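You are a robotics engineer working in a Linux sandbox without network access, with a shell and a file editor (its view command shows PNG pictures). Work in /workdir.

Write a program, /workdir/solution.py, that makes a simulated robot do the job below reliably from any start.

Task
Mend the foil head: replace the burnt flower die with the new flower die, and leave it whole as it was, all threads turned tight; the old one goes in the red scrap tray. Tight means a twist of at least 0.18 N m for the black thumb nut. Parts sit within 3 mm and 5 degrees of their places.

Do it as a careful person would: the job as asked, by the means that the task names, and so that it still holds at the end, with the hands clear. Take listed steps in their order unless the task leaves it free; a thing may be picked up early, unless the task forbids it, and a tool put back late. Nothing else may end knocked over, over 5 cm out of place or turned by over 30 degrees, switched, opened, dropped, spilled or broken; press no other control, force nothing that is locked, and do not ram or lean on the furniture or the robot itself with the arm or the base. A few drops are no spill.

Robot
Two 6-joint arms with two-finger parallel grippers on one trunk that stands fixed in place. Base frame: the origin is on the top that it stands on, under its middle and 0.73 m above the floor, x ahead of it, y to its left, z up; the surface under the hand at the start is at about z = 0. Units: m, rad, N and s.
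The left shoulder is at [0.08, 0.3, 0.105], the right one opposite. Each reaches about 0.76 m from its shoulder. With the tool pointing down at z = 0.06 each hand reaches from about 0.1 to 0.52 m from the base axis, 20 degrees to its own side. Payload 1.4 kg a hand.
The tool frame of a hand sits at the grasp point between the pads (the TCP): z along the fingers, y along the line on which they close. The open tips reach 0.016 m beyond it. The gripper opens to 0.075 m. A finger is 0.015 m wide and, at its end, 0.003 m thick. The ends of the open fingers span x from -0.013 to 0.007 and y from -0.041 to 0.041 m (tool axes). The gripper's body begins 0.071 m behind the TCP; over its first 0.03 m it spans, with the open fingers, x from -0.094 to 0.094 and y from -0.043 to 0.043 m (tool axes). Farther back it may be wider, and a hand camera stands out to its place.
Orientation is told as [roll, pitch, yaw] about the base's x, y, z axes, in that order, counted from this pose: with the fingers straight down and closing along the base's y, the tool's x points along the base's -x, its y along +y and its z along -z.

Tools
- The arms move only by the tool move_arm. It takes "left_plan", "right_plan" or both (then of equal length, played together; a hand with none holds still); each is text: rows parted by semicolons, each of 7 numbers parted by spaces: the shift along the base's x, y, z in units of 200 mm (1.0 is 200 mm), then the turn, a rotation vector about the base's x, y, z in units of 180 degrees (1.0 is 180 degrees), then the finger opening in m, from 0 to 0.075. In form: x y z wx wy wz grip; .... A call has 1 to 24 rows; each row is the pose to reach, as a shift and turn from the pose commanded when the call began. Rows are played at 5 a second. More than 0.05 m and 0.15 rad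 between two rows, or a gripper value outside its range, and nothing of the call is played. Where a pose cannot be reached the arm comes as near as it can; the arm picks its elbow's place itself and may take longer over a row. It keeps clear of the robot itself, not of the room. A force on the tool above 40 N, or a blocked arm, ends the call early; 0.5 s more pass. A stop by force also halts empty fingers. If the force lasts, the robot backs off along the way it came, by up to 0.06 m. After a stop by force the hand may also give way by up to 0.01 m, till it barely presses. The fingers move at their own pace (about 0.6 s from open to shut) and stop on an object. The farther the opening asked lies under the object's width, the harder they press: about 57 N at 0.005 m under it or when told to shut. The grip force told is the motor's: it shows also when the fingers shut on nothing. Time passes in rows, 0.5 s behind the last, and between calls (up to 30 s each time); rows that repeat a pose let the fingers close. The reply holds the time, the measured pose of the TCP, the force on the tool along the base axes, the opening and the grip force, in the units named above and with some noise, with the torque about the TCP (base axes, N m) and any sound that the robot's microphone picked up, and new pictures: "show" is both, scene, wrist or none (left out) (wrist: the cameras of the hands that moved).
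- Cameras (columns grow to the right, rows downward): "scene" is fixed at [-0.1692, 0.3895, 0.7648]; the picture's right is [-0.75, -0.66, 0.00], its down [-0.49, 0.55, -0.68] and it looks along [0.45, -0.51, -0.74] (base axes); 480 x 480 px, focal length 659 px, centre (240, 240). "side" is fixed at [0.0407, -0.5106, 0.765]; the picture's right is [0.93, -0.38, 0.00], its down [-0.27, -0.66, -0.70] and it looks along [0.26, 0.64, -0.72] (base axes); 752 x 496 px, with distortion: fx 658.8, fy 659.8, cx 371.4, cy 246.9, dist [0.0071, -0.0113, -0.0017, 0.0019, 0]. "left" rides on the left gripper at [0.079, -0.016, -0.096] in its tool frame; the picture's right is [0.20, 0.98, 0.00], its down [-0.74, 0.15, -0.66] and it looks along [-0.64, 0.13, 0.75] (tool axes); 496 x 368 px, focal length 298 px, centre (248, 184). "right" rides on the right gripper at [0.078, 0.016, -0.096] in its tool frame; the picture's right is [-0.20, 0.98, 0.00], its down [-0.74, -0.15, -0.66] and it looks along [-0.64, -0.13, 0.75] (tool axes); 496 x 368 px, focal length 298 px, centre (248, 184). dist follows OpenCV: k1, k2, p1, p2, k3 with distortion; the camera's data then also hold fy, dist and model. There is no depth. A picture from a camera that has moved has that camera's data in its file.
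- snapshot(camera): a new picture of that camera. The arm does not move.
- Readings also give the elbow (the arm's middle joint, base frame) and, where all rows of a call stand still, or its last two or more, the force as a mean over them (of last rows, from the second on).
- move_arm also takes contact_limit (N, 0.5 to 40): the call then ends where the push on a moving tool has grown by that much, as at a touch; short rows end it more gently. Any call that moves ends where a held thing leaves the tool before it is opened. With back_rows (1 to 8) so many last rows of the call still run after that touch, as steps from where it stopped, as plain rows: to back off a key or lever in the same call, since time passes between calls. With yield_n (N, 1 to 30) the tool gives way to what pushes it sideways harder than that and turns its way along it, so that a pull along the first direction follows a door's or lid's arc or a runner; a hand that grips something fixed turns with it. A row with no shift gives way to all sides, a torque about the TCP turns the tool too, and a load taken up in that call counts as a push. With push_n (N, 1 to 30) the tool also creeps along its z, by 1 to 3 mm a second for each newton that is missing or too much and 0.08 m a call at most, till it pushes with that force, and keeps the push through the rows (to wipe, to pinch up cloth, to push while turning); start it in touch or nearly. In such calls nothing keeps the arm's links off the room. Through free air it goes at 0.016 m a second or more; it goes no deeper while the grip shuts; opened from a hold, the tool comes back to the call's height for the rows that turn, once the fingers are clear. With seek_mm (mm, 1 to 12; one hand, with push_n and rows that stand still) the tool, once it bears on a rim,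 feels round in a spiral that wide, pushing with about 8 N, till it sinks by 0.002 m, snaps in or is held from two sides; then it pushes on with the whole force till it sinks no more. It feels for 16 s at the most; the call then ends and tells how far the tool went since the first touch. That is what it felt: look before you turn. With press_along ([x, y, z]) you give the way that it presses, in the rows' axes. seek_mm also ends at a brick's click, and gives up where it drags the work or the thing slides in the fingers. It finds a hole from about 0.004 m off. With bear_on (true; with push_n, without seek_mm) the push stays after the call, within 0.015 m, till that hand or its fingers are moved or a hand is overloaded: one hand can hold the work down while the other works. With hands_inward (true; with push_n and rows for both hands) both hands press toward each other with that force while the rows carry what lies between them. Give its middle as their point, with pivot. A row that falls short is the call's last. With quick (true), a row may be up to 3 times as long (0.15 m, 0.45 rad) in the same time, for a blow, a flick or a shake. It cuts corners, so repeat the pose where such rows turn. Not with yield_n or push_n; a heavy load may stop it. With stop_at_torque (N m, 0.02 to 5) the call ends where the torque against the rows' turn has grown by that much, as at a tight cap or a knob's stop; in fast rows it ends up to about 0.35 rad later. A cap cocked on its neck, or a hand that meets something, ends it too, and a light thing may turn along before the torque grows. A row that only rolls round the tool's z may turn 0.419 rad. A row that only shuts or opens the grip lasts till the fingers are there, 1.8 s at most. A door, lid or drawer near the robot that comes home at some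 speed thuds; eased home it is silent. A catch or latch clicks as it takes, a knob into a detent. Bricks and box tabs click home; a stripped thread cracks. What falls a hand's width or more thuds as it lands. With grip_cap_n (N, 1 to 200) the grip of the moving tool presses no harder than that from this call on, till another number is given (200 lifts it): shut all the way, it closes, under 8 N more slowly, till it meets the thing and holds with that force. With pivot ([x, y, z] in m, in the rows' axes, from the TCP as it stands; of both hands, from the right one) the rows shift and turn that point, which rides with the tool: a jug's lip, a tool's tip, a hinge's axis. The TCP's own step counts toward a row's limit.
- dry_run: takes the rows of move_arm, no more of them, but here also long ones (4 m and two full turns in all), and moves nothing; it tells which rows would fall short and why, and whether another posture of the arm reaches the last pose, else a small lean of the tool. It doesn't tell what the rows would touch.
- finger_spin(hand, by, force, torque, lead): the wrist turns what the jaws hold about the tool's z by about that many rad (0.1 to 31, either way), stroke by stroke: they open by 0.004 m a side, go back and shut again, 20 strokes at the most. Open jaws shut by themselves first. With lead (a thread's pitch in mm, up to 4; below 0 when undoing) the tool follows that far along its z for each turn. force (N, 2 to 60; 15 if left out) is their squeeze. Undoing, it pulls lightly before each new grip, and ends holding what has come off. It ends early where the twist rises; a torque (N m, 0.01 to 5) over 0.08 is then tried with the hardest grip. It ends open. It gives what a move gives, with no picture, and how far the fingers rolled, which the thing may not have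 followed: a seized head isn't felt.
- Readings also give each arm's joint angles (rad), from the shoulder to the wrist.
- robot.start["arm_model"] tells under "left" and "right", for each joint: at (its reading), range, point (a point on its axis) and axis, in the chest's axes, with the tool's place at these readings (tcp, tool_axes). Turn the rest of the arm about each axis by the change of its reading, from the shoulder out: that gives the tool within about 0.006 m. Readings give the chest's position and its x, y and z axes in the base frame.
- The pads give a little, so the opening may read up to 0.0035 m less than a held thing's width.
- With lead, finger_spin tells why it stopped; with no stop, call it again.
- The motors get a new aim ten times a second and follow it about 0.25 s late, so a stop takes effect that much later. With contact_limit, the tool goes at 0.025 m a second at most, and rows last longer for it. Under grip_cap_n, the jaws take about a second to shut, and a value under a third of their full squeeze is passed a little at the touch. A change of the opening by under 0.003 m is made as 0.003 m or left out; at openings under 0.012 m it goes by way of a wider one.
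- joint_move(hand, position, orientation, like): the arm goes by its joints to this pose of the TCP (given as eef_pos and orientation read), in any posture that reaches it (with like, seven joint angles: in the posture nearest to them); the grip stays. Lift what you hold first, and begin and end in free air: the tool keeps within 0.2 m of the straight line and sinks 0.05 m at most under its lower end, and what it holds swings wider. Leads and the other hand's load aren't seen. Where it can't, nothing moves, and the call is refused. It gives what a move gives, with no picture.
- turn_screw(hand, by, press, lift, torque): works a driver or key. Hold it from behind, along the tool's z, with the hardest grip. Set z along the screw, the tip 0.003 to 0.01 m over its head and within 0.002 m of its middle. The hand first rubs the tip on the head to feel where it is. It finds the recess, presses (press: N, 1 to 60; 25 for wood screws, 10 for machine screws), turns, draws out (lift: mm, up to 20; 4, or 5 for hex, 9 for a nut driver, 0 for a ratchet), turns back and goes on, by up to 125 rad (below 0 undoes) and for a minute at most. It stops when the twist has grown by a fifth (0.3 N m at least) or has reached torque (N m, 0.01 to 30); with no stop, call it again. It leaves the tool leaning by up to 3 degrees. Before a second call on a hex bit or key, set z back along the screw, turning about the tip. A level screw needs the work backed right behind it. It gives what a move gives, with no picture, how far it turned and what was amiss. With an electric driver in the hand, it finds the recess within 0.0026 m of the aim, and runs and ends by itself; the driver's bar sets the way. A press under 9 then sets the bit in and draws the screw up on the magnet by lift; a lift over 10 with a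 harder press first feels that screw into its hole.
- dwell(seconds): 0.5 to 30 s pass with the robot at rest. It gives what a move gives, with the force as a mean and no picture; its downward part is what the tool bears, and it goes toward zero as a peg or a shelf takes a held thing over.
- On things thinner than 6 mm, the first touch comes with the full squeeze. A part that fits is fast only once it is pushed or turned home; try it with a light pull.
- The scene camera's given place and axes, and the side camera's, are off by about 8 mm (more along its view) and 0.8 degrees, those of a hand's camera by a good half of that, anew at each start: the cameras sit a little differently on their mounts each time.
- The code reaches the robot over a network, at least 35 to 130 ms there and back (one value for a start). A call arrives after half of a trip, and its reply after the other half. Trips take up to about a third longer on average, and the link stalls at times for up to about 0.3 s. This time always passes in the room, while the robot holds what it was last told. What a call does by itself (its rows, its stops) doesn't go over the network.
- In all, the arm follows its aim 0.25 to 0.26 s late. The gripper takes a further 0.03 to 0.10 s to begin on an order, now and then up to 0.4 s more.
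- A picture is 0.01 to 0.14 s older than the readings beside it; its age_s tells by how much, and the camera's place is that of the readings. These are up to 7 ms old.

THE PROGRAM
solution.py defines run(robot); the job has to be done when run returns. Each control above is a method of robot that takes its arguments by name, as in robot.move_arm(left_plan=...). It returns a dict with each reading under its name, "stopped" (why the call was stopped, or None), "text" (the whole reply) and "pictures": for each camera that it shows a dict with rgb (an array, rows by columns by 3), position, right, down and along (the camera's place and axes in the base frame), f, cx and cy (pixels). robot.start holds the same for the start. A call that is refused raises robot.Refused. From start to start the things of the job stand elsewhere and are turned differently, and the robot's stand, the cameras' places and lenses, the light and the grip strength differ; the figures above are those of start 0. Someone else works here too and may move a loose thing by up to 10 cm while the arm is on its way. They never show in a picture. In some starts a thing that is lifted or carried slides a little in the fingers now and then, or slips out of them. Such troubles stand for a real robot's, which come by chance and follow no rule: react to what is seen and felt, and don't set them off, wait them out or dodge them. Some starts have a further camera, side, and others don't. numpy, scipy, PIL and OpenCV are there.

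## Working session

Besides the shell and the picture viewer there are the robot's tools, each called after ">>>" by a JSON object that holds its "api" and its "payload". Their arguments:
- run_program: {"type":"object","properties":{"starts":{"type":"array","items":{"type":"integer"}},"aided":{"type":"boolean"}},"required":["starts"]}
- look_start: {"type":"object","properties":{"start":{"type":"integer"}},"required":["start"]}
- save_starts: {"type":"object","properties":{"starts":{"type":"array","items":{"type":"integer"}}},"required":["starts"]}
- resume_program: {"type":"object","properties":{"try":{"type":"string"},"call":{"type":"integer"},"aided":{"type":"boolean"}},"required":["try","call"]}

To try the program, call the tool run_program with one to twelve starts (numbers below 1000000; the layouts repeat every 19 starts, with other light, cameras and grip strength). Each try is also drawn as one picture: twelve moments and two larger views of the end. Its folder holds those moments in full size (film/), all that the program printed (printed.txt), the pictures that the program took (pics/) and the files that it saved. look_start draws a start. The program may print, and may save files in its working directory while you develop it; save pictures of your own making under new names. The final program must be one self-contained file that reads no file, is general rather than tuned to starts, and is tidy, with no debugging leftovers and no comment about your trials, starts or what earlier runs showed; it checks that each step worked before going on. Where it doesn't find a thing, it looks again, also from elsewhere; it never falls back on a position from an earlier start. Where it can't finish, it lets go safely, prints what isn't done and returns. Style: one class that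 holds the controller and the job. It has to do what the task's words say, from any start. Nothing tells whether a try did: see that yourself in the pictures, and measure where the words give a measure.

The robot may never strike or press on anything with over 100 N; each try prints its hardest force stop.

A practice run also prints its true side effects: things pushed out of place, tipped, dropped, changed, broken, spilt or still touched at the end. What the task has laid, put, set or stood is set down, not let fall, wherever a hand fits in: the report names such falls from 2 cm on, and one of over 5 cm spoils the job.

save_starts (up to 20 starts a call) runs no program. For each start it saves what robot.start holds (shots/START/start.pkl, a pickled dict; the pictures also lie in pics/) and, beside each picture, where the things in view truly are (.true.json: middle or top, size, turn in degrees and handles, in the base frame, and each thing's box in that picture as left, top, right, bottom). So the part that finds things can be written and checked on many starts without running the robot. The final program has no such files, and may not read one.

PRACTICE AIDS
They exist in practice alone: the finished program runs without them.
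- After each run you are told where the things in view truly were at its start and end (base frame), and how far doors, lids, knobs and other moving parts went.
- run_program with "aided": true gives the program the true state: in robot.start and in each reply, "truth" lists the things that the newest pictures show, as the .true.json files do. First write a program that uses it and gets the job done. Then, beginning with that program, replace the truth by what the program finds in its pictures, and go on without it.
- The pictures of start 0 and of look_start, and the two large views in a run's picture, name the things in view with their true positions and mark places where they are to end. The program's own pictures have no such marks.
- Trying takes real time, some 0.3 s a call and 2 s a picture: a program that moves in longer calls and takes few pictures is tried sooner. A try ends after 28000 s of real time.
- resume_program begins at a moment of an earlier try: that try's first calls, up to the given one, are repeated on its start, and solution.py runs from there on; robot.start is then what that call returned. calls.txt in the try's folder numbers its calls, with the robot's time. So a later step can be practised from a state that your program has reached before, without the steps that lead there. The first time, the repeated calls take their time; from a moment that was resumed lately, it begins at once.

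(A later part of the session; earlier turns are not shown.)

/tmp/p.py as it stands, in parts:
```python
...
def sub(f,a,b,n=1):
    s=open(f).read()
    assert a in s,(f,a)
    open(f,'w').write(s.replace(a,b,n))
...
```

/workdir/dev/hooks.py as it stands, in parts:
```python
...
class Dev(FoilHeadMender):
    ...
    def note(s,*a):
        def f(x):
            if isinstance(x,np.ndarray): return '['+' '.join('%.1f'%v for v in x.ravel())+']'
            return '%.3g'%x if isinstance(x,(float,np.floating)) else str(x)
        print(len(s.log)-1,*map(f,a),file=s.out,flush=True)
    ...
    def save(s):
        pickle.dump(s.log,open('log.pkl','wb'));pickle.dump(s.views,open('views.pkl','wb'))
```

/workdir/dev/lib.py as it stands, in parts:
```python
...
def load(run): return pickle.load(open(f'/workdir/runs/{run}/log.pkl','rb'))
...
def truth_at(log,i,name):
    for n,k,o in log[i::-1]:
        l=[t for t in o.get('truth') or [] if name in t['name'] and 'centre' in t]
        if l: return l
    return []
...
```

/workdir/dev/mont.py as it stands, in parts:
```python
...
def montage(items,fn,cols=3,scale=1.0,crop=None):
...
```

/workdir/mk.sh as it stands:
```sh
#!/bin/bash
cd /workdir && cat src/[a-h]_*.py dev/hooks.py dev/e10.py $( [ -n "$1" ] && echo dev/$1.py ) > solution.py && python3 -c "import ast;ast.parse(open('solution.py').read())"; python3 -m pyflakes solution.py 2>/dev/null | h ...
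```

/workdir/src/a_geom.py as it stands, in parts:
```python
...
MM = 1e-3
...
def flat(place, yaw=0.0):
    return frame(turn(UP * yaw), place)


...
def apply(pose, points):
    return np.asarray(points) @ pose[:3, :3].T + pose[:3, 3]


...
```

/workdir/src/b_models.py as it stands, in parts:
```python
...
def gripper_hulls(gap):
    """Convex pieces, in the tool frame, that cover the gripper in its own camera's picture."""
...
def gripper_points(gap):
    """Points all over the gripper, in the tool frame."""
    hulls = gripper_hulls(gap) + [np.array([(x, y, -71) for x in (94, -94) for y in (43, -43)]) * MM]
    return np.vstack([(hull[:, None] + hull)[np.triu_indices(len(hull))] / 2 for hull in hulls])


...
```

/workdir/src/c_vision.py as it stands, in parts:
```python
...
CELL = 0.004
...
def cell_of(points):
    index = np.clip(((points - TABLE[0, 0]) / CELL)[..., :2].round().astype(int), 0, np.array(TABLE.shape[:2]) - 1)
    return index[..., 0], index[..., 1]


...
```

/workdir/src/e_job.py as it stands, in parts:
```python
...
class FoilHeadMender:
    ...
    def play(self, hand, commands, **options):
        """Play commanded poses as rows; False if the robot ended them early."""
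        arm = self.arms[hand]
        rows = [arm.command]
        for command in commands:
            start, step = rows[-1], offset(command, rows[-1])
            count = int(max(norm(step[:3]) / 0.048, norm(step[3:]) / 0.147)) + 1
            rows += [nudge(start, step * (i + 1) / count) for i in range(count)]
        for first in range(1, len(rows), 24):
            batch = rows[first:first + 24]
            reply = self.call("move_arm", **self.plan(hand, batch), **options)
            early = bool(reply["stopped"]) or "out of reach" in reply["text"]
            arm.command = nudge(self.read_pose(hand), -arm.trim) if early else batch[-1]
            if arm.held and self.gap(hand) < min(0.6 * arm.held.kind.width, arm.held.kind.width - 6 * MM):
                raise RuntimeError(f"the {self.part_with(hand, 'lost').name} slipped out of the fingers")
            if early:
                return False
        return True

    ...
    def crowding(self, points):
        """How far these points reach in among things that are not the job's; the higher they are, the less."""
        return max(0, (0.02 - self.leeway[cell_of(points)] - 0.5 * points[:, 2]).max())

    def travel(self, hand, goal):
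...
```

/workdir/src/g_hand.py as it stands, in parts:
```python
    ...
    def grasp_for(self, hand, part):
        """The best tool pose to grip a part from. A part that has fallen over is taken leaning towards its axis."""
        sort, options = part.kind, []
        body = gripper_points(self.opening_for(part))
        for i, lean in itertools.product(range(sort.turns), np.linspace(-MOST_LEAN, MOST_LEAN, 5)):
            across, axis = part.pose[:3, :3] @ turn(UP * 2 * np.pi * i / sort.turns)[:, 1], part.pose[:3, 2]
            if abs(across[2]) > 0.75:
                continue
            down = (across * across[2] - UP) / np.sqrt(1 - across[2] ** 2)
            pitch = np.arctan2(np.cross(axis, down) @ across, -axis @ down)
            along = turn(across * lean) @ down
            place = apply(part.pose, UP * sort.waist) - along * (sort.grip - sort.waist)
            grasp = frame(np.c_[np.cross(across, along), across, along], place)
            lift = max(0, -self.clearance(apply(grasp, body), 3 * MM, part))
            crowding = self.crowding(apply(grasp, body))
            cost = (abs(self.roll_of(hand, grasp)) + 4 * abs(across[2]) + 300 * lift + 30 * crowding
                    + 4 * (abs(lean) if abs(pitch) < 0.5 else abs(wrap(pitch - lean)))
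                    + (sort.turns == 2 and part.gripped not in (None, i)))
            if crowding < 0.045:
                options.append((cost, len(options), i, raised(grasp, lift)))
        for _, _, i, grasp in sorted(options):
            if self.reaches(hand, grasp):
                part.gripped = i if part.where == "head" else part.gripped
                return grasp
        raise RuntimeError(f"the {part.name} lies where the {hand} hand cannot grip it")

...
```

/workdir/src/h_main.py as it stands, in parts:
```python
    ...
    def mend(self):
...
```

View /workdir/runs/020_start35/film.png

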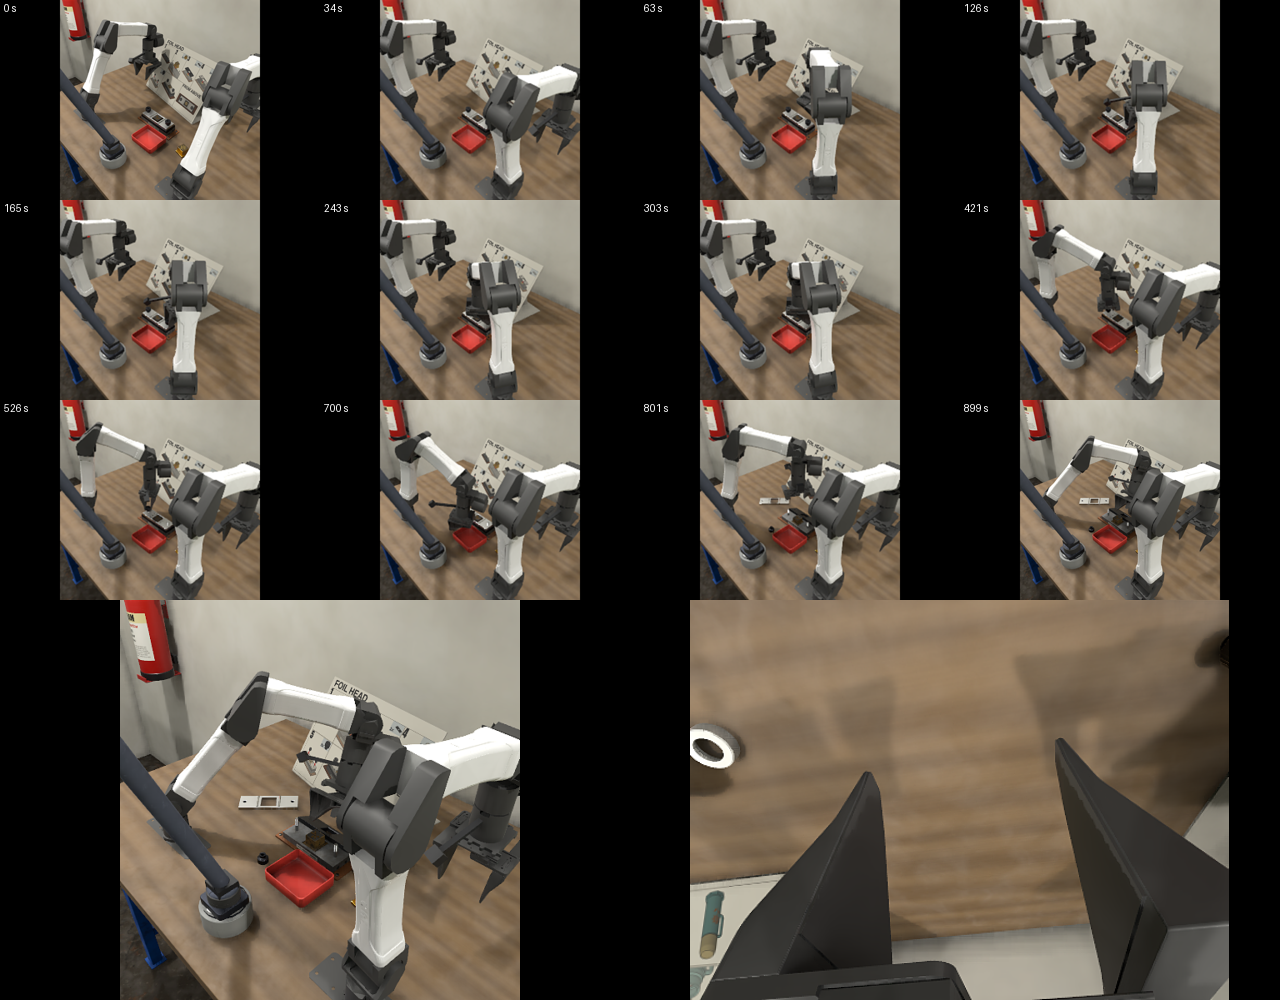

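View /tmp/m.png

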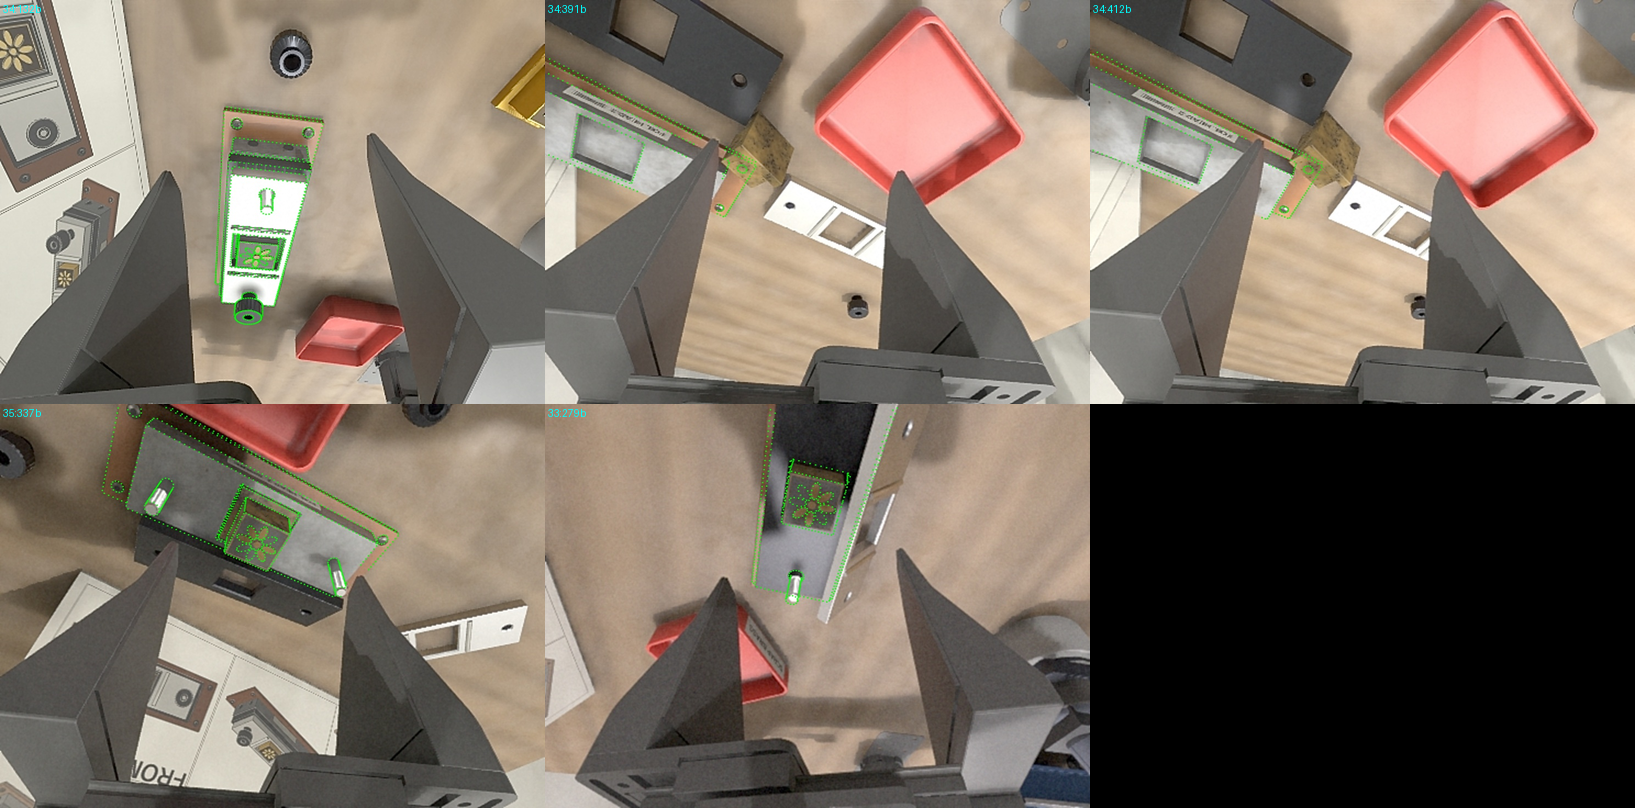

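```bash
cd /workdir && cat > /tmp/e.py <<'EOF'
exec(open('/workdir/dev/p.py').read())
B='src/b_models.py';E='src/e_job.py';F='src/f_see.py';G='src/g_hand.py';H='src/h_main.py';C='src/c_vision.py'
sub(E,'''            early = bool(reply["stopped"]) or "out of reach" in reply["text"]
''','''            early = bool(reply["stopped"]) or "out of reach" in reply["text"]
            if "out of reach" in reply["text"]:
                arm.trim = arm.bare_trim = np.zeros(6)
''')
sub(E,'''        """How far these points reach in among things that are not the job's; the higher they are, the less."""
        return max(0, (0.02 - self.leeway[cell_of(points)] - 0.5 * points[:, 2]).max())
''','''        """How far these points reach in among things that are not the job's, which lean away from the robot."""
        nearer = points - np.outer(points[:, 2], (0.5, 0, 0))
        return max(0, 0.02 - np.maximum(self.leeway[cell_of(points)], self.leeway[cell_of(nearer)]).min())
''')
sub(B,'''    hulls = gripper_hulls(gap) + [np.array([(x, y, -71) for x in (94, -94) for y in (43, -43)]) * MM]
''','''    boxes = [((94, -94), (43, -43), (-71,)), ((60, 110), (40, -40), (-85, -130)), ((40, -40), (40, -40), (-230,))]
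    hulls = gripper_hulls(gap) + [np.array(list(itertools.product(*box))) * MM for box in boxes]
''')
sub(G,'if crowding < 0.045:','if crowding < 0.045 and lift < 9 * MM:')
EOF
python3 /tmp/e.py && cat > dev/e12.py <<'EOF'
def run(robot):
    d=Dev(robot)
    import io,contextlib
    buf=io.StringIO()
    try:
        with contextlib.redirect_stdout(buf): d.mend()
        print(buf.getvalue().replace('Mishap: the','').replace('\n',' ')[:200].split(': the head is')[0])
    except Exception: d.note(traceback.format_exc());print(traceback.format_exc()[-200:])
    finally: d.save()
EOF
./mk.sh e12; cd dev; cat > lee.py <<'EOF'
exec(open('lib.py').read())
from PIL import Image
it=[]
for r in sys.argv[1:]:
    L=np.load(f'/workdir/runs/{r}/leeway.npy');im=np.dstack([np.clip(128-L*1500,0,255)*(L<0),np.clip(60+L*1500,0,255)*(L>0),(abs(L)<.005)*255]).astype(np.uint8)
    im[10::25,:]//=2;im[:,15::25]//=2
    log=load(r);t=truth_at(log,30,'leaflet')
    im=cv2.resize(im[::-1,::-1],None,fx=2,fy=2,interpolation=0)
    if t:
        t=t[0];print(r,t['centre'],t.get('size'),t['yaw'])
        s=np.array(t['size'][:2])/2;P=apply(flat(t['centre'],np.radians(t['yaw'])),[(a*s[0],b*s[1],0) for a,b in((1,1),(1,-1),(-1,-1),(-1,1))])
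        cv2.polylines(im,[np.c_[(164-P[:,1]/CELL)*2,(149-P[:,0]/CELL)*2].astype(np.int32)],True,(255,255,255))
    it.append((r,Image.fromarray(im)))
montage(it,'/tmp/m.png',2,1)
EOF
python3 lee.py 020_start3{2,3,4,5} 019_start3{0,1}
```

```text
020_start32 [0.485, 0.066, 0.133] [0.42, 0.193, 0.265] -90.0
020_start33 [0.564, -0.03, 0.133] [0.42, 0.193, 0.265] -91.0
020_start34 [0.5, -0.001, 0.133] [0.42, 0.193, 0.265] -90.0
020_start35 [0.51, 0.099, 0.133] [0.42, 0.193, 0.265] -101.0
019_start30 [0.535, 0.132, 0.133] [0.42, 0.193, 0.265] -88.0
019_start31 [0.561, -0.05, 0.133] [0.42, 0.193, 0.265] -89.0
```

View /tmp/m.png

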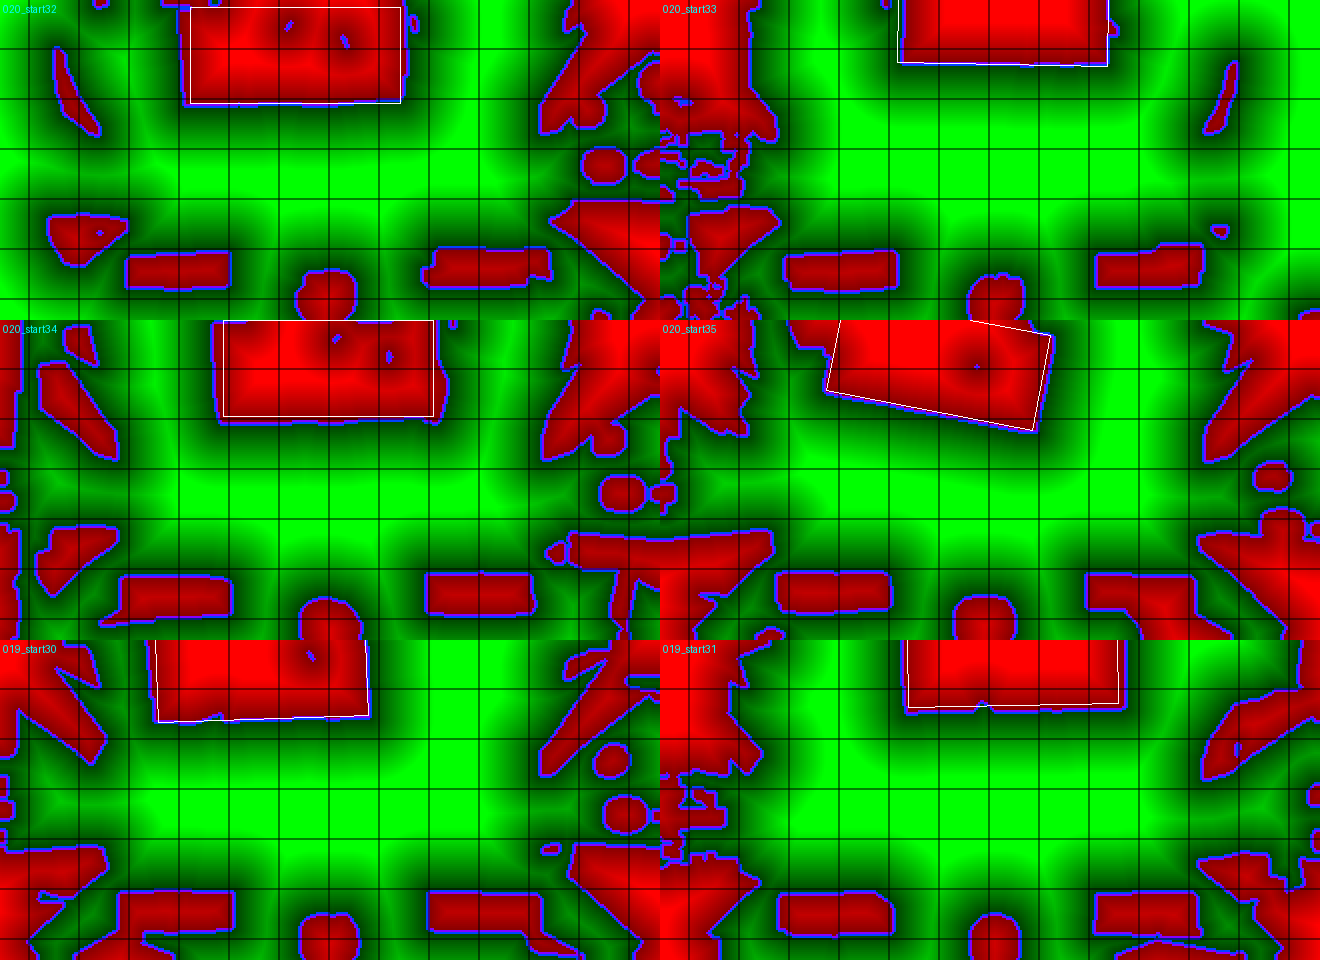

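>>> {"api": "run_program", "payload": {"starts": [36,37,38,39,42,47,49,50,52,54], "aided": true}}

```text
start 36: the program ran to its end; ended at 1542 s after 625 calls; force stops 0; side effects: none; picture: runs/021_start36/film.png
truly, at the start (base frame, m): new flower die middle [0.198, -0.213, 0.016], turned -85.0 degrees; black die frame middle [0.26, -0.03, 0.029], turned -90.0 degrees; silver foil guide middle [0.26, -0.03, 0.04], turned -90.0 degrees; black thumb nut middle [0.26, 0.034, 0.055], turned -90.0 degrees; black thumb nut middle [0.26, -0.094, 0.055], turned -90.0 degrees; burnt flower die middle [0.26, -0.03, 0.032], turned -90.0 degrees; scrap top [0.269, 0.221, 0.004], turned -85.0 degrees; red scrap tray middle [0.269, 0.221, 0.015], turned -85.0 degrees; foil head leaflet middle [0.489, -0.03, 0.133], turned -105.0 degrees
truly, at the end (base frame, m): new flower die middle [0.26, -0.03, 0.032], turned 0.0 degrees; black die frame middle [0.26, -0.03, 0.029], turned -90.0 degrees; silver foil guide middle [0.26, -0.03, 0.04], turned -90.0 degrees; black thumb nut middle [0.26, 0.034, 0.055], turned -23.0 degrees; black thumb nut middle [0.26, -0.094, 0.055], turned -11.0 degrees; burnt flower die middle [0.267, 0.225, 0.02], turned 4.0 degrees; scrap top [0.269, 0.221, 0.004], turned -85.0 degrees; red scrap tray middle [0.269, 0.221, 0.015], turned -85.0 degrees; foil head leaflet middle [0.489, -0.03, 0.133], turned -105.0 degrees
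 die frame slipped out of the fingers. Done

start 37: the program ran to its end; ended at 1491 s after 599 calls; force stops 0; side effects: none; picture: runs/021_start37/film.png
truly, at the start (base frame, m): new flower die middle [0.33, -0.122, 0.016], turned 37.0 degrees; black die frame middle [0.26, 0.02, 0.029], turned -90.0 degrees; silver foil guide middle [0.26, 0.02, 0.04], turned -90.0 degrees; black thumb nut middle [0.26, 0.084, 0.055], turned -90.0 degrees; black thumb nut middle [0.26, -0.044, 0.055], turned -90.0 degrees; burnt flower die middle [0.26, 0.02, 0.032], turned -90.0 degrees; scrap top [0.133, 0.163, 0.004], turned -122.0 degrees; white mouth seal middle [0.3, -0.545, 0.006], turned 90.0 degrees; foil head leaflet middle [0.504, -0.093, 0.133], turned -98.0 degrees; orange shoulder ring middle [0.205, -0.565, 0.007], turned 90.0 degrees; red scrap tray middle [0.133, 0.163, 0.015], turned -122.0 degrees; silvered glass liner middle [0.315, -0.64, 0.078], turned 90.0 degrees
truly, at the end (base frame, m): new flower die middle [0.26, 0.02, 0.032], turned 90.0 degrees; black die frame middle [0.26, 0.02, 0.029], turned -90.0 degrees; silver foil guide middle [0.26, 0.02, 0.04], turned -90.0 degrees; black thumb nut middle [0.26, 0.084, 0.055], turned -48.0 degrees; black thumb nut middle [0.26, -0.044, 0.055], turned -14.0 degrees; burnt flower die middle [0.133, 0.163, 0.02], turned -33.0 degrees; scrap top [0.133, 0.163, 0.004], turned -122.0 degrees; red scrap tray middle [0.133, 0.163, 0.015], turned -122.0 degrees; white mouth seal middle [0.3, -0.545, 0.006], turned 90.0 degrees; orange shoulder ring middle [0.205, -0.565, 0.007], turned 90.0 degrees; silvered glass liner middle [0.315, -0.64, 0.078], turned 90.0 degrees;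 foil head leaflet middle [0.504, -0.093, 0.133], turned -98.0 degrees; black liner cushion middle [0.205, -0.655, 0.01], turned 90.0 degrees
 thumb nut is not where it was. Done

start 38: the program ran to its end; ended at 1497 s after 602 calls; force stops 0; side effects: none; picture: runs/021_start38/film.png
truly, at the start (base frame, m): new flower die middle [0.29, -0.158, 0.016], turned -148.0 degrees; black die frame middle [0.31, 0.02, 0.029], turned -90.0 degrees; silver foil guide middle [0.31, 0.02, 0.04], turned -90.0 degrees; black thumb nut middle [0.31, 0.084, 0.055], turned -90.0 degrees; black thumb nut middle [0.31, -0.044, 0.055], turned -90.0 degrees; burnt flower die middle [0.31, 0.02, 0.032], turned -90.0 degrees; scrap top [0.27, 0.242, 0.004], turned -113.0 degrees; red scrap tray middle [0.27, 0.242, 0.015], turned -113.0 degrees; foil head leaflet middle [0.531, 0.109, 0.133], turned -82.0 degrees; white mouth seal middle [0.35, -0.545, 0.006], turned 90.0 degrees; orange shoulder ring middle [0.255, -0.565, 0.007], turned 90.0 degrees; silvered glass liner middle [0.365, -0.64, 0.078], turned 90.0 degrees; black liner cushion middle [0.255, -0.655, 0.01], turned 90.0 degrees
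truly, at the end (base frame, m): new flower die middle [0.31, 0.02, 0.032], turned -90.0 degrees; black die frame middle [0.31, 0.02, 0.029], turned -90.0 degrees; silver foil guide middle [0.31, 0.021, 0.04], turned -90.0 degrees; black thumb nut middle [0.31, 0.084, 0.055], turned -26.0 degrees; black thumb nut middle [0.31, -0.044, 0.055], turned -21.0 degrees; burnt flower die middle [0.271, 0.242, 0.02], turned -24.0 degrees; scrap top [0.27, 0.242, 0.004], turned -113.0 degrees; red scrap tray middle [0.27, 0.242, 0.015], turned -113.0 degrees; white mouth seal middle [0.35, -0.545, 0.006], turned 90.0 degrees; orange shoulder ring middle [0.255, -0.565, 0.007], turned 90.0 degrees; silvered glass liner middle [0.365, -0.64, 0.078], turned 90.0 degrees; foil head leaflet middle [0.531, 0.109, 0.133], turned -82.0 degrees; black liner cushion middle [0.255, -0.655, 0.01], turned 90.0 degrees
 new die is not where it was. Done

start 39: the program ran to its end; ended at 1484 s after 587 calls; force stops 0; side effects: none; picture: runs/021_start39/film.png
truly, at the start (base frame, m): new flower die middle [0.217, -0.127, 0.016], turned 119.0 degrees; black die frame middle [0.31, -0.03, 0.029], turned -90.0 degrees; silver foil guide middle [0.31, -0.03, 0.04], turned -90.0 degrees; black thumb nut middle [0.31, 0.034, 0.055], turned -90.0 degrees; black thumb nut middle [0.31, -0.094, 0.055], turned -90.0 degrees; burnt flower die middle [0.31, -0.03, 0.032], turned -90.0 degrees; scrap top [0.202, 0.156, 0.004], turned -54.0 degrees; red scrap tray middle [0.202, 0.156, 0.015], turned -54.0 degrees; foil head leaflet middle [0.559, -0.083, 0.133], turned -91.0 degrees; white mouth seal middle [0.35, -0.595, 0.006], turned 90.0 degrees; orange shoulder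 ring middle [0.255, -0.615, 0.007], turned 90.0 degrees; silvered glass liner middle [0.365, -0.69, 0.078], turned 90.0 degrees; black liner cushion middle [0.255, -0.705, 0.01], turned 90.0 degrees
truly, at the end (base frame, m): new flower die middle [0.31, -0.03, 0.032], turned -180.0 degrees; black die frame middle [0.31, -0.03, 0.029], turned -90.0 degrees; silver foil guide middle [0.31, -0.03, 0.04], turned -90.0 degrees; black thumb nut middle [0.31, 0.034, 0.055], turned -23.0 degrees; black thumb nut middle [0.31, -0.094, 0.055], turned -20.0 degrees; burnt flower die middle [0.197, 0.162, 0.02], turned -54.0 degrees; scrap top [0.202, 0.156, 0.004], turned -54.0 degrees; red scrap tray middle [0.202, 0.156, 0.015], turned -54.0 degrees; white mouth seal middle [0.35, -0.595, 0.006], turned 90.0 degrees; orange shoulder ring middle [0.255, -0.615, 0.007], turned 90.0 degrees; silvered glass liner middle [0.365, -0.69, 0.078], turned 90.0 degrees; foil head leaflet middle [0.559, -0.083, 0.133], turned -91.0 degrees; black liner cushion middle [0.255, -0.705, 0.01], turned 90.0 degrees
Done

start 42: the program ran to its end; ended at 1473 s after 578 calls; force stops 0; side effects: none; picture: runs/021_start42/film.png
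truly, at the start (base frame, m): new flower die middle [0.121, -0.015, 0.016], turned -20.0 degrees; black die frame middle [0.31, 0.22, 0.029], turned -90.0 degrees; silver foil guide middle [0.31, 0.22, 0.04], turned -90.0 degrees; black thumb nut middle [0.31, 0.284, 0.055], turned -90.0 degrees; black thumb nut middle [0.31, 0.156, 0.055], turned -90.0 degrees; burnt flower die middle [0.31, 0.22, 0.032], turned -90.0 degrees; scrap top [0.222, 0.396, 0.004], turned -114.0 degrees; white mouth seal middle [0.35, -0.345, 0.006], turned 90.0 degrees; silvered glass liner middle [0.365, -0.44, 0.078], turned 90.0 degrees; foil head leaflet middle [0.534, 0.117, 0.133], turned -95.0 degrees; red scrap tray middle [0.222, 0.396, 0.015], turned -114.0 degrees
truly, at the end (base frame, m): new flower die middle [0.31, 0.22, 0.032], turned 90.0 degrees; black die frame middle [0.31, 0.22, 0.029], turned -90.0 degrees; silver foil guide middle [0.31, 0.221, 0.04], turned -90.0 degrees; black thumb nut middle [0.31, 0.284, 0.055], turned -4.0 degrees; black thumb nut middle [0.31, 0.156, 0.055], turned -18.0 degrees; burnt flower die middle [0.22, 0.392, 0.02], turned -23.0 degrees; scrap top [0.222, 0.396, 0.004], turned -114.0 degrees; orange shoulder ring middle [0.255, -0.365, 0.007], turned 90.0 degrees; red scrap tray middle [0.222, 0.396, 0.015], turned -114.0 degrees; white mouth seal middle [0.35, -0.345, 0.006], turned 90.0 degrees; silvered glass liner middle [0.365, -0.44, 0.078], turned 90.0 degrees; black liner cushion middle [0.255, -0.455, 0.01], turned 90.0 degrees; flask foot middle [0.3, -0.57, 0.016], turned -90.0 degrees; foil head leaflet middle [0.534, 0.117, 0.133], turned -95.0 degrees
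 new die sits askew in the fingers. Done

start 47: the program ran to its end; ended at 1430 s after 580 calls; force stops 0; side effects: none; picture: runs/021_start47/film.png
truly, at the start (base frame, m): new flower die middle [0.382, -0.137, 0.016], turned 27.0 degrees; black die frame middle [0.26, -0.13, 0.029], turned -90.0 degrees; silver foil guide middle [0.26, -0.13, 0.04], turned -90.0 degrees; black thumb nut middle [0.26, -0.066, 0.055], turned -90.0 degrees; black thumb nut middle [0.26, -0.194, 0.055], turned -90.0 degrees; burnt flower die middle [0.26, -0.13, 0.032], turned -90.0 degrees; scrap top [0.215, 0.124, 0.004], turned -60.0 degrees; red scrap tray middle [0.215, 0.124, 0.015], turned -60.0 degrees; foil head leaflet middle [0.552, -0.047, 0.133], turned -83.0 degrees; white mouth seal middle [0.3, -0.695, 0.006], turned 90.0 degrees
truly, at the end (base frame, m): new flower die middle [0.26, -0.13, 0.032], turned 0.0 degrees; black die frame middle [0.26, -0.13, 0.029], turned -90.0 degrees; silver foil guide middle [0.26, -0.13, 0.04], turned -90.0 degrees; black thumb nut middle [0.26, -0.066, 0.055], turned -33.0 degrees; black thumb nut middle [0.26, -0.194, 0.055], turned -32.0 degrees; burnt flower die middle [0.214, 0.126, 0.02], turned 30.0 degrees; scrap top [0.215, 0.124, 0.004], turned -60.0 degrees; red scrap tray middle [0.215, 0.124, 0.015], turned -60.0 degrees; white mouth seal middle [0.3, -0.695, 0.006], turned 90.0 degrees; foil head leaflet middle [0.552, -0.047, 0.133], turned -83.0 degrees; orange shoulder ring middle [0.205, -0.715, 0.007], turned 90.0 degrees
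Done

start 49: the program ran to its end; ended at 1485 s after 598 calls; force stops 0; side effects: none; picture: runs/021_start49/film.png
truly, at the start (base frame, m): new flower die middle [0.316, -0.271, 0.016], turned -102.0 degrees; black die frame middle [0.31, 0.02, 0.029], turned -90.0 degrees; silver foil guide middle [0.31, 0.02, 0.04], turned -90.0 degrees; black thumb nut middle [0.31, 0.084, 0.055], turned -90.0 degrees; black thumb nut middle [0.31, -0.044, 0.055], turned -90.0 degrees; burnt flower die middle [0.31, 0.02, 0.032], turned -90.0 degrees; scrap top [0.332, 0.27, 0.004], turned -69.0 degrees; red scrap tray middle [0.332, 0.27, 0.015], turned -69.0 degrees; foil head leaflet middle [0.535, 0.132, 0.133], turned -88.0 degrees; orange shoulder ring middle [0.255, -0.565, 0.007], turned 90.0 degrees; silvered glass liner middle [0.365, -0.64, 0.078], turned 90.0 degrees
truly, at the end (base frame, m): new flower die middle [0.31, 0.02, 0.032], turned 0.0 degrees; black die frame middle [0.31, 0.02, 0.029], turned -90.0 degrees; silver foil guide middle [0.31, 0.02, 0.04], turned -90.0 degrees; black thumb nut middle [0.31, 0.084, 0.055], turned -6.0 degrees; black thumb nut middle [0.31, -0.044, 0.055], turned -10.0 degrees; burnt flower die middle [0.333, 0.272, 0.02], turned 21.0 degrees; scrap top [0.332, 0.27, 0.004], turned -69.0 degrees; red scrap tray middle [0.332, 0.27, 0.015], turned -69.0 degrees; orange shoulder ring middle [0.255, -0.565, 0.007], turned 90.0 degrees; white mouth seal middle [0.35, -0.545, 0.006], turned 90.0 degrees; silvered glass liner middle [0.365, -0.64, 0.078], turned 90.0 degrees; foil head leaflet middle [0.535, 0.132, 0.133], turned -88.0 degrees
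Done

start 50: the program ran to its end; ended at 1512 s after 630 calls; force stops 0; side effects: none; picture: runs/021_start50/film.png
truly, at the start (base frame, m): new flower die middle [0.402, 0.008, 0.016], turned -39.0 degrees; black die frame middle [0.26, -0.08, 0.029], turned -90.0 degrees; silver foil guide middle [0.26, -0.08, 0.04], turned -90.0 degrees; black thumb nut middle [0.26, -0.016, 0.055], turned -90.0 degrees; black thumb nut middle [0.26, -0.144, 0.055], turned -90.0 degrees; burnt flower die middle [0.26, -0.08, 0.032], turned -90.0 degrees; scrap top [0.148, 0.152, 0.004], turned -125.0 degrees; foil head leaflet middle [0.561, -0.05, 0.133], turned -89.0 degrees; red scrap tray middle [0.148, 0.152, 0.015], turned -125.0 degrees
truly, at the end (base frame, m): new flower die middle [0.26, -0.08, 0.032], turned -90.0 degrees; black die frame middle [0.26, -0.08, 0.029], turned -90.0 degrees; silver foil guide middle [0.26, -0.081, 0.04], turned -90.0 degrees; black thumb nut middle [0.26, -0.016, 0.055], turned -27.0 degrees; black thumb nut middle [0.26, -0.144, 0.055], turned -17.0 degrees; burnt flower die middle [0.147, 0.152, 0.02], turned -36.0 degrees; scrap top [0.148, 0.152, 0.004], turned -125.0 degrees; red scrap tray middle [0.148, 0.152, 0.015], turned -125.0 degrees; white mouth seal middle [0.3, -0.645, 0.006], turned 90.0 degrees; foil head leaflet middle [0.562, -0.05, 0.133], turned -89.0 degrees; silvered glass liner middle [0.315, -0.74, 0.078], turned 90.0 degrees
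 die frame is not where it was. Done

start 52: the program ran to its end; ended at 1561 s after 614 calls; force stops 0; side effects: none; picture: runs/021_start52/film.png
truly, at the start (base frame, m): new flower die middle [0.25, -0.29, 0.016], turned -31.0 degrees; black die frame middle [0.26, -0.13, 0.029], turned -90.0 degrees; silver foil guide middle [0.26, -0.13, 0.04], turned -90.0 degrees; black thumb nut middle [0.26, -0.066, 0.055], turned -90.0 degrees; black thumb nut middle [0.26, -0.194, 0.055], turned -90.0 degrees; burnt flower die middle [0.26, -0.13, 0.032], turned -90.0 degrees; scrap top [0.315, 0.071, 0.004], turned -56.0 degrees; red scrap tray middle [0.315, 0.071, 0.015], turned -56.0 degrees; foil head leaflet middle [0.564, -0.03, 0.133], turned -91.0 degrees; white mouth seal middle [0.3, -0.695, 0.006], turned 90.0 degrees
truly, at the end (base frame, m): new flower die middle [0.26, -0.13, 0.032], turned 0.0 degrees; black die frame middle [0.26, -0.13, 0.029], turned -90.0 degrees; silver foil guide middle [0.26, -0.13, 0.04], turned -90.0 degrees; black thumb nut middle [0.26, -0.066, 0.055], turned -33.0 degrees; black thumb nut middle [0.26, -0.194, 0.055], turned -17.0 degrees; burnt flower die middle [0.312, 0.074, 0.02], turned 34.0 degrees; scrap top [0.315, 0.071, 0.004], turned -56.0 degrees; red scrap tray middle [0.315, 0.071, 0.015], turned -56.0 degrees; white mouth seal middle [0.3, -0.695, 0.006], turned 90.0 degrees; orange shoulder ring middle [0.205, -0.715, 0.007], turned 90.0 degrees; foil head leaflet middle [0.564, -0.03, 0.133], turned -91.0 degrees
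 burnt die is not where it was.  new die is not where it was. Done

start 54: the program ran to its end; ended at 1490 s after 607 calls; force stops 0; side effects: none; picture: runs/021_start54/film.png
truly, at the start (base frame, m): new flower die middle [0.216, -0.17, 0.016], turned -11.0 degrees; black die frame middle [0.26, 0.02, 0.029], turned -90.0 degrees; silver foil guide middle [0.26, 0.02, 0.04], turned -90.0 degrees; black thumb nut middle [0.26, 0.084, 0.055], turned -90.0 degrees; black thumb nut middle [0.26, -0.044, 0.055], turned -90.0 degrees; burnt flower die middle [0.26, 0.02, 0.032], turned -90.0 degrees; scrap top [0.162, -0.027, 0.004], turned 91.0 degrees; foil head leaflet middle [0.51, 0.099, 0.133], turned -101.0 degrees; white mouth seal middle [0.3, -0.545, 0.006], turned 90.0 degrees; orange shoulder ring middle [0.205, -0.565, 0.007], turned 90.0 degrees; red scrap tray middle [0.162, -0.027, 0.015], turned 91.0 degrees; black liner cushion middle [0.205, -0.655, 0.01], turned 90.0 degrees
truly, at the end (base frame, m): new flower die middle [0.26, 0.02, 0.032], turned 0.0 degrees; black die frame middle [0.26, 0.021, 0.029], turned -90.0 degrees; silver foil guide middle [0.26, 0.02, 0.04], turned -90.0 degrees; black thumb nut middle [0.26, 0.084, 0.055], turned -27.0 degrees; black thumb nut middle [0.26, -0.044, 0.055], turned -25.0 degrees; burnt flower die middle [0.171, -0.035, 0.02], turned -88.0 degrees; scrap top [0.162, -0.027, 0.004], turned 91.0 degrees; white mouth seal middle [0.3, -0.545, 0.006], turned 90.0 degrees; orange shoulder ring middle [0.205, -0.565, 0.007], turned 90.0 degrees; silvered glass liner middle [0.315, -0.64, 0.078], turned 90.0 degrees; foil head leaflet middle [0.51, 0.099, 0.133], turned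 -101.0 degrees; red scrap tray middle [0.162, -0.027, 0.015], turned 91.0 degrees; black liner cushion middle [0.205, -0.655, 0.01], turned 90.0 degrees
Done
```

```bash
cd /workdir/runs; for s in 36 37 42 49 52; do grep -H tighten 021_start$s/notes.txt | cut -c10-120; done; for s in 36 37 42 50 52; do echo == $s; grep -B3 -A1 -E "TROUBLE" 021_start$s/notes.txt | cut -c1-150;  grep -A1 examined 021_start$s/notes.txt | cut -c1-150; done
```

```text
36/notes.txt:511 tighten 0.0625 [0.0 2.8 3.3 3.3 3.8]
36/notes.txt:617 tighten 0.05 [0.0 1.9 2.9 2.7 3.5 3.8]
37/notes.txt:478 tighten 0.055 [0.0 2.9 3.5 2.3 2.5 3.4 2.9 4.0 4.1]
37/notes.txt:593 tighten 0.08 [0.0 1.9 2.4 3.3 3.6]
42/notes.txt:472 tighten 0.08 [0.0 3.3 3.7]
42/notes.txt:573 tighten 0.06 [0.0 2.2 2.8 3.4 3.3]
49/notes.txt:493 tighten 0.05 [0.0 3.9 3.6]
49/notes.txt:591 tighten 0.035 [0.0 3.4 3.6]
52/notes.txt:515 tighten 0.065 [0.0 3.2 3.8]
52/notes.txt:608 tighten 0.0625 [0.0 3.4 3.8]
== 36
344 closed die frame 57.4
346 hold die frame 0.717 158 [0.4 0.1 -0.3 -0.4 -0.1 0.0] [-0.1 0.1 18.5]
347   ! move_arm right stopped in row 9 (right hand): the held thing left the tool; the commanded pose is now the measured one []
347 TROUBLE the die frame slipped out of the fingers
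350 travel right [179.8 -72.5 135.0] top 135 miss [1.5 0.1 -2.5 -0.4 0.5 -0.3]
355 examined die frame 2187 21 1.17 3 [180.9 -33.5 2.1] 0.935
355    truth [([0.186, -0.029, 0.005], -86.0, 0)]
== 37
483 travel right [250.0 -330.0 150.0] top 150 miss [-0.6 0.8 0.7 0.4 -0.0 -2.7]
485 travel left [397.5 239.5 79.5] top 151 miss [-1.5 0.7 -2.0 0.1 0.7 -0.5]
486 part thumb nut 0.151 0.0786 98 [1.6 -8.3 0.8 1.6 -0.8 1.0]
486 TROUBLE the thumb nut is not where it was
490 travel left [358.1 246.5 135.0] top 135 miss [-4.6 1.9 1.9 0.3 0.9 -0.4]
495 examined thumb nut 0 36 1.28 3 [469.9 187.9 1.4] 3.39
495    truth [([0.473, 0.19, 0.011], -36.0, 0), ([0.26, -0.044, 0.055], -14.0, 0)]
== 42
294 hold new die 0.748 218 [-0.6 -0.1 -0.9 0.5 0.4 -0.1] [5.4 -0.1 28.9]
296 travel left [297.5 221.7 65.1] top 104 miss [6.6 0.6 -0.3 -0.8 -2.2 -0.2]
297 hold new die 0.798 222 [0.1 -0.2 -0.7 0.2 -1.4 0.1] [5.5 -0.4 28.1]
297 TROUBLE the new die sits askew in the fingers
299 travel left [377.4 440.0 41.6] top 104 miss [6.6 3.8 0.4 0.6 -1.8 0.2]
== 50
359    truth [([0.26, -0.08, 0.032], -90.0, 0)]
361 travel right [357.2 -139.1 73.0] top 89.2 miss [1.3 0.5 -2.6 -0.3 -0.2 -0.2]
362 part die frame 0.193 0.0461 188 [-1.4 -16.7 -16.7 -0.4 -0.3 -0.3]
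362 TROUBLE the die frame is not where it was
365 travel right [322.1 -158.1 135.0] top 135 miss [-2.6 -2.4 1.1 -0.4 0.7 -0.5]
370 examined die frame 380 21 0.907 3 [413.2 -182.6 1.3] 1.45
370    truth [([0.415, -0.176, 0.005], -90.0, 0)]
== 52
291 travel left [304.0 75.9 46.8] top 46.8 miss [1.4 -1.2 4.0 -0.6 -1.1 0.1]
292 down [-0.4 0.5 -1.3 0.1 0.3 0.0]
296 part burnt die 0.587 0.345 283 [-0.6 2.8 -2.3 0.5 0.1 0.3]
296 TROUBLE the burnt die is not where it was
300 travel left [275.1 102.3 135.0] top 135 miss [-0.5 2.1 0.9 0.3 0.4 0.3]
--
308 dry right 2 every row is in reach
309 travel right [260.9 -292.3 85.0] top 151 miss [0.5 0.5 -2.0 0.3 -0.2 -0.3]
310 part new die 0.0474 0 326 [4.5 -16.8 4.7 -0.9 -0.3 -8.2]
310 TROUBLE the new die is not where it was
313 travel right [270.0 -292.0 135.0] top 135 miss [-1.2 0.8 0.0 0.1 0.2 0.4]
305 examined burnt die 2485 29 0.663 3 [306.5 81.9 3.2] 1.17
305    truth [([0.312, 0.074, 0.02], 34.0, 0)]
--
318 examined new die 182 14 0.205 2 [190.6 -245.1 24.3] 176
319 travel right [253.8 -218.6 135.0] top 138 miss [0.5 0.7 -0.3 0.0 -0.2 0.3]
--
324 examined new die 201 12 0.0891 1 [188.3 -237.0 24.7] 167
325 travel right [250.0 -330.0 150.0] top 150 miss [-0.5 0.2 -0.2 0.2 -0.1 0.2]
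--
332 examined new die 22 7 0.491 2 [189.3 -248.0 1.0] 0.923
332    truth [([0.179, -0.246, 0.016], -27.0, 0)]
```

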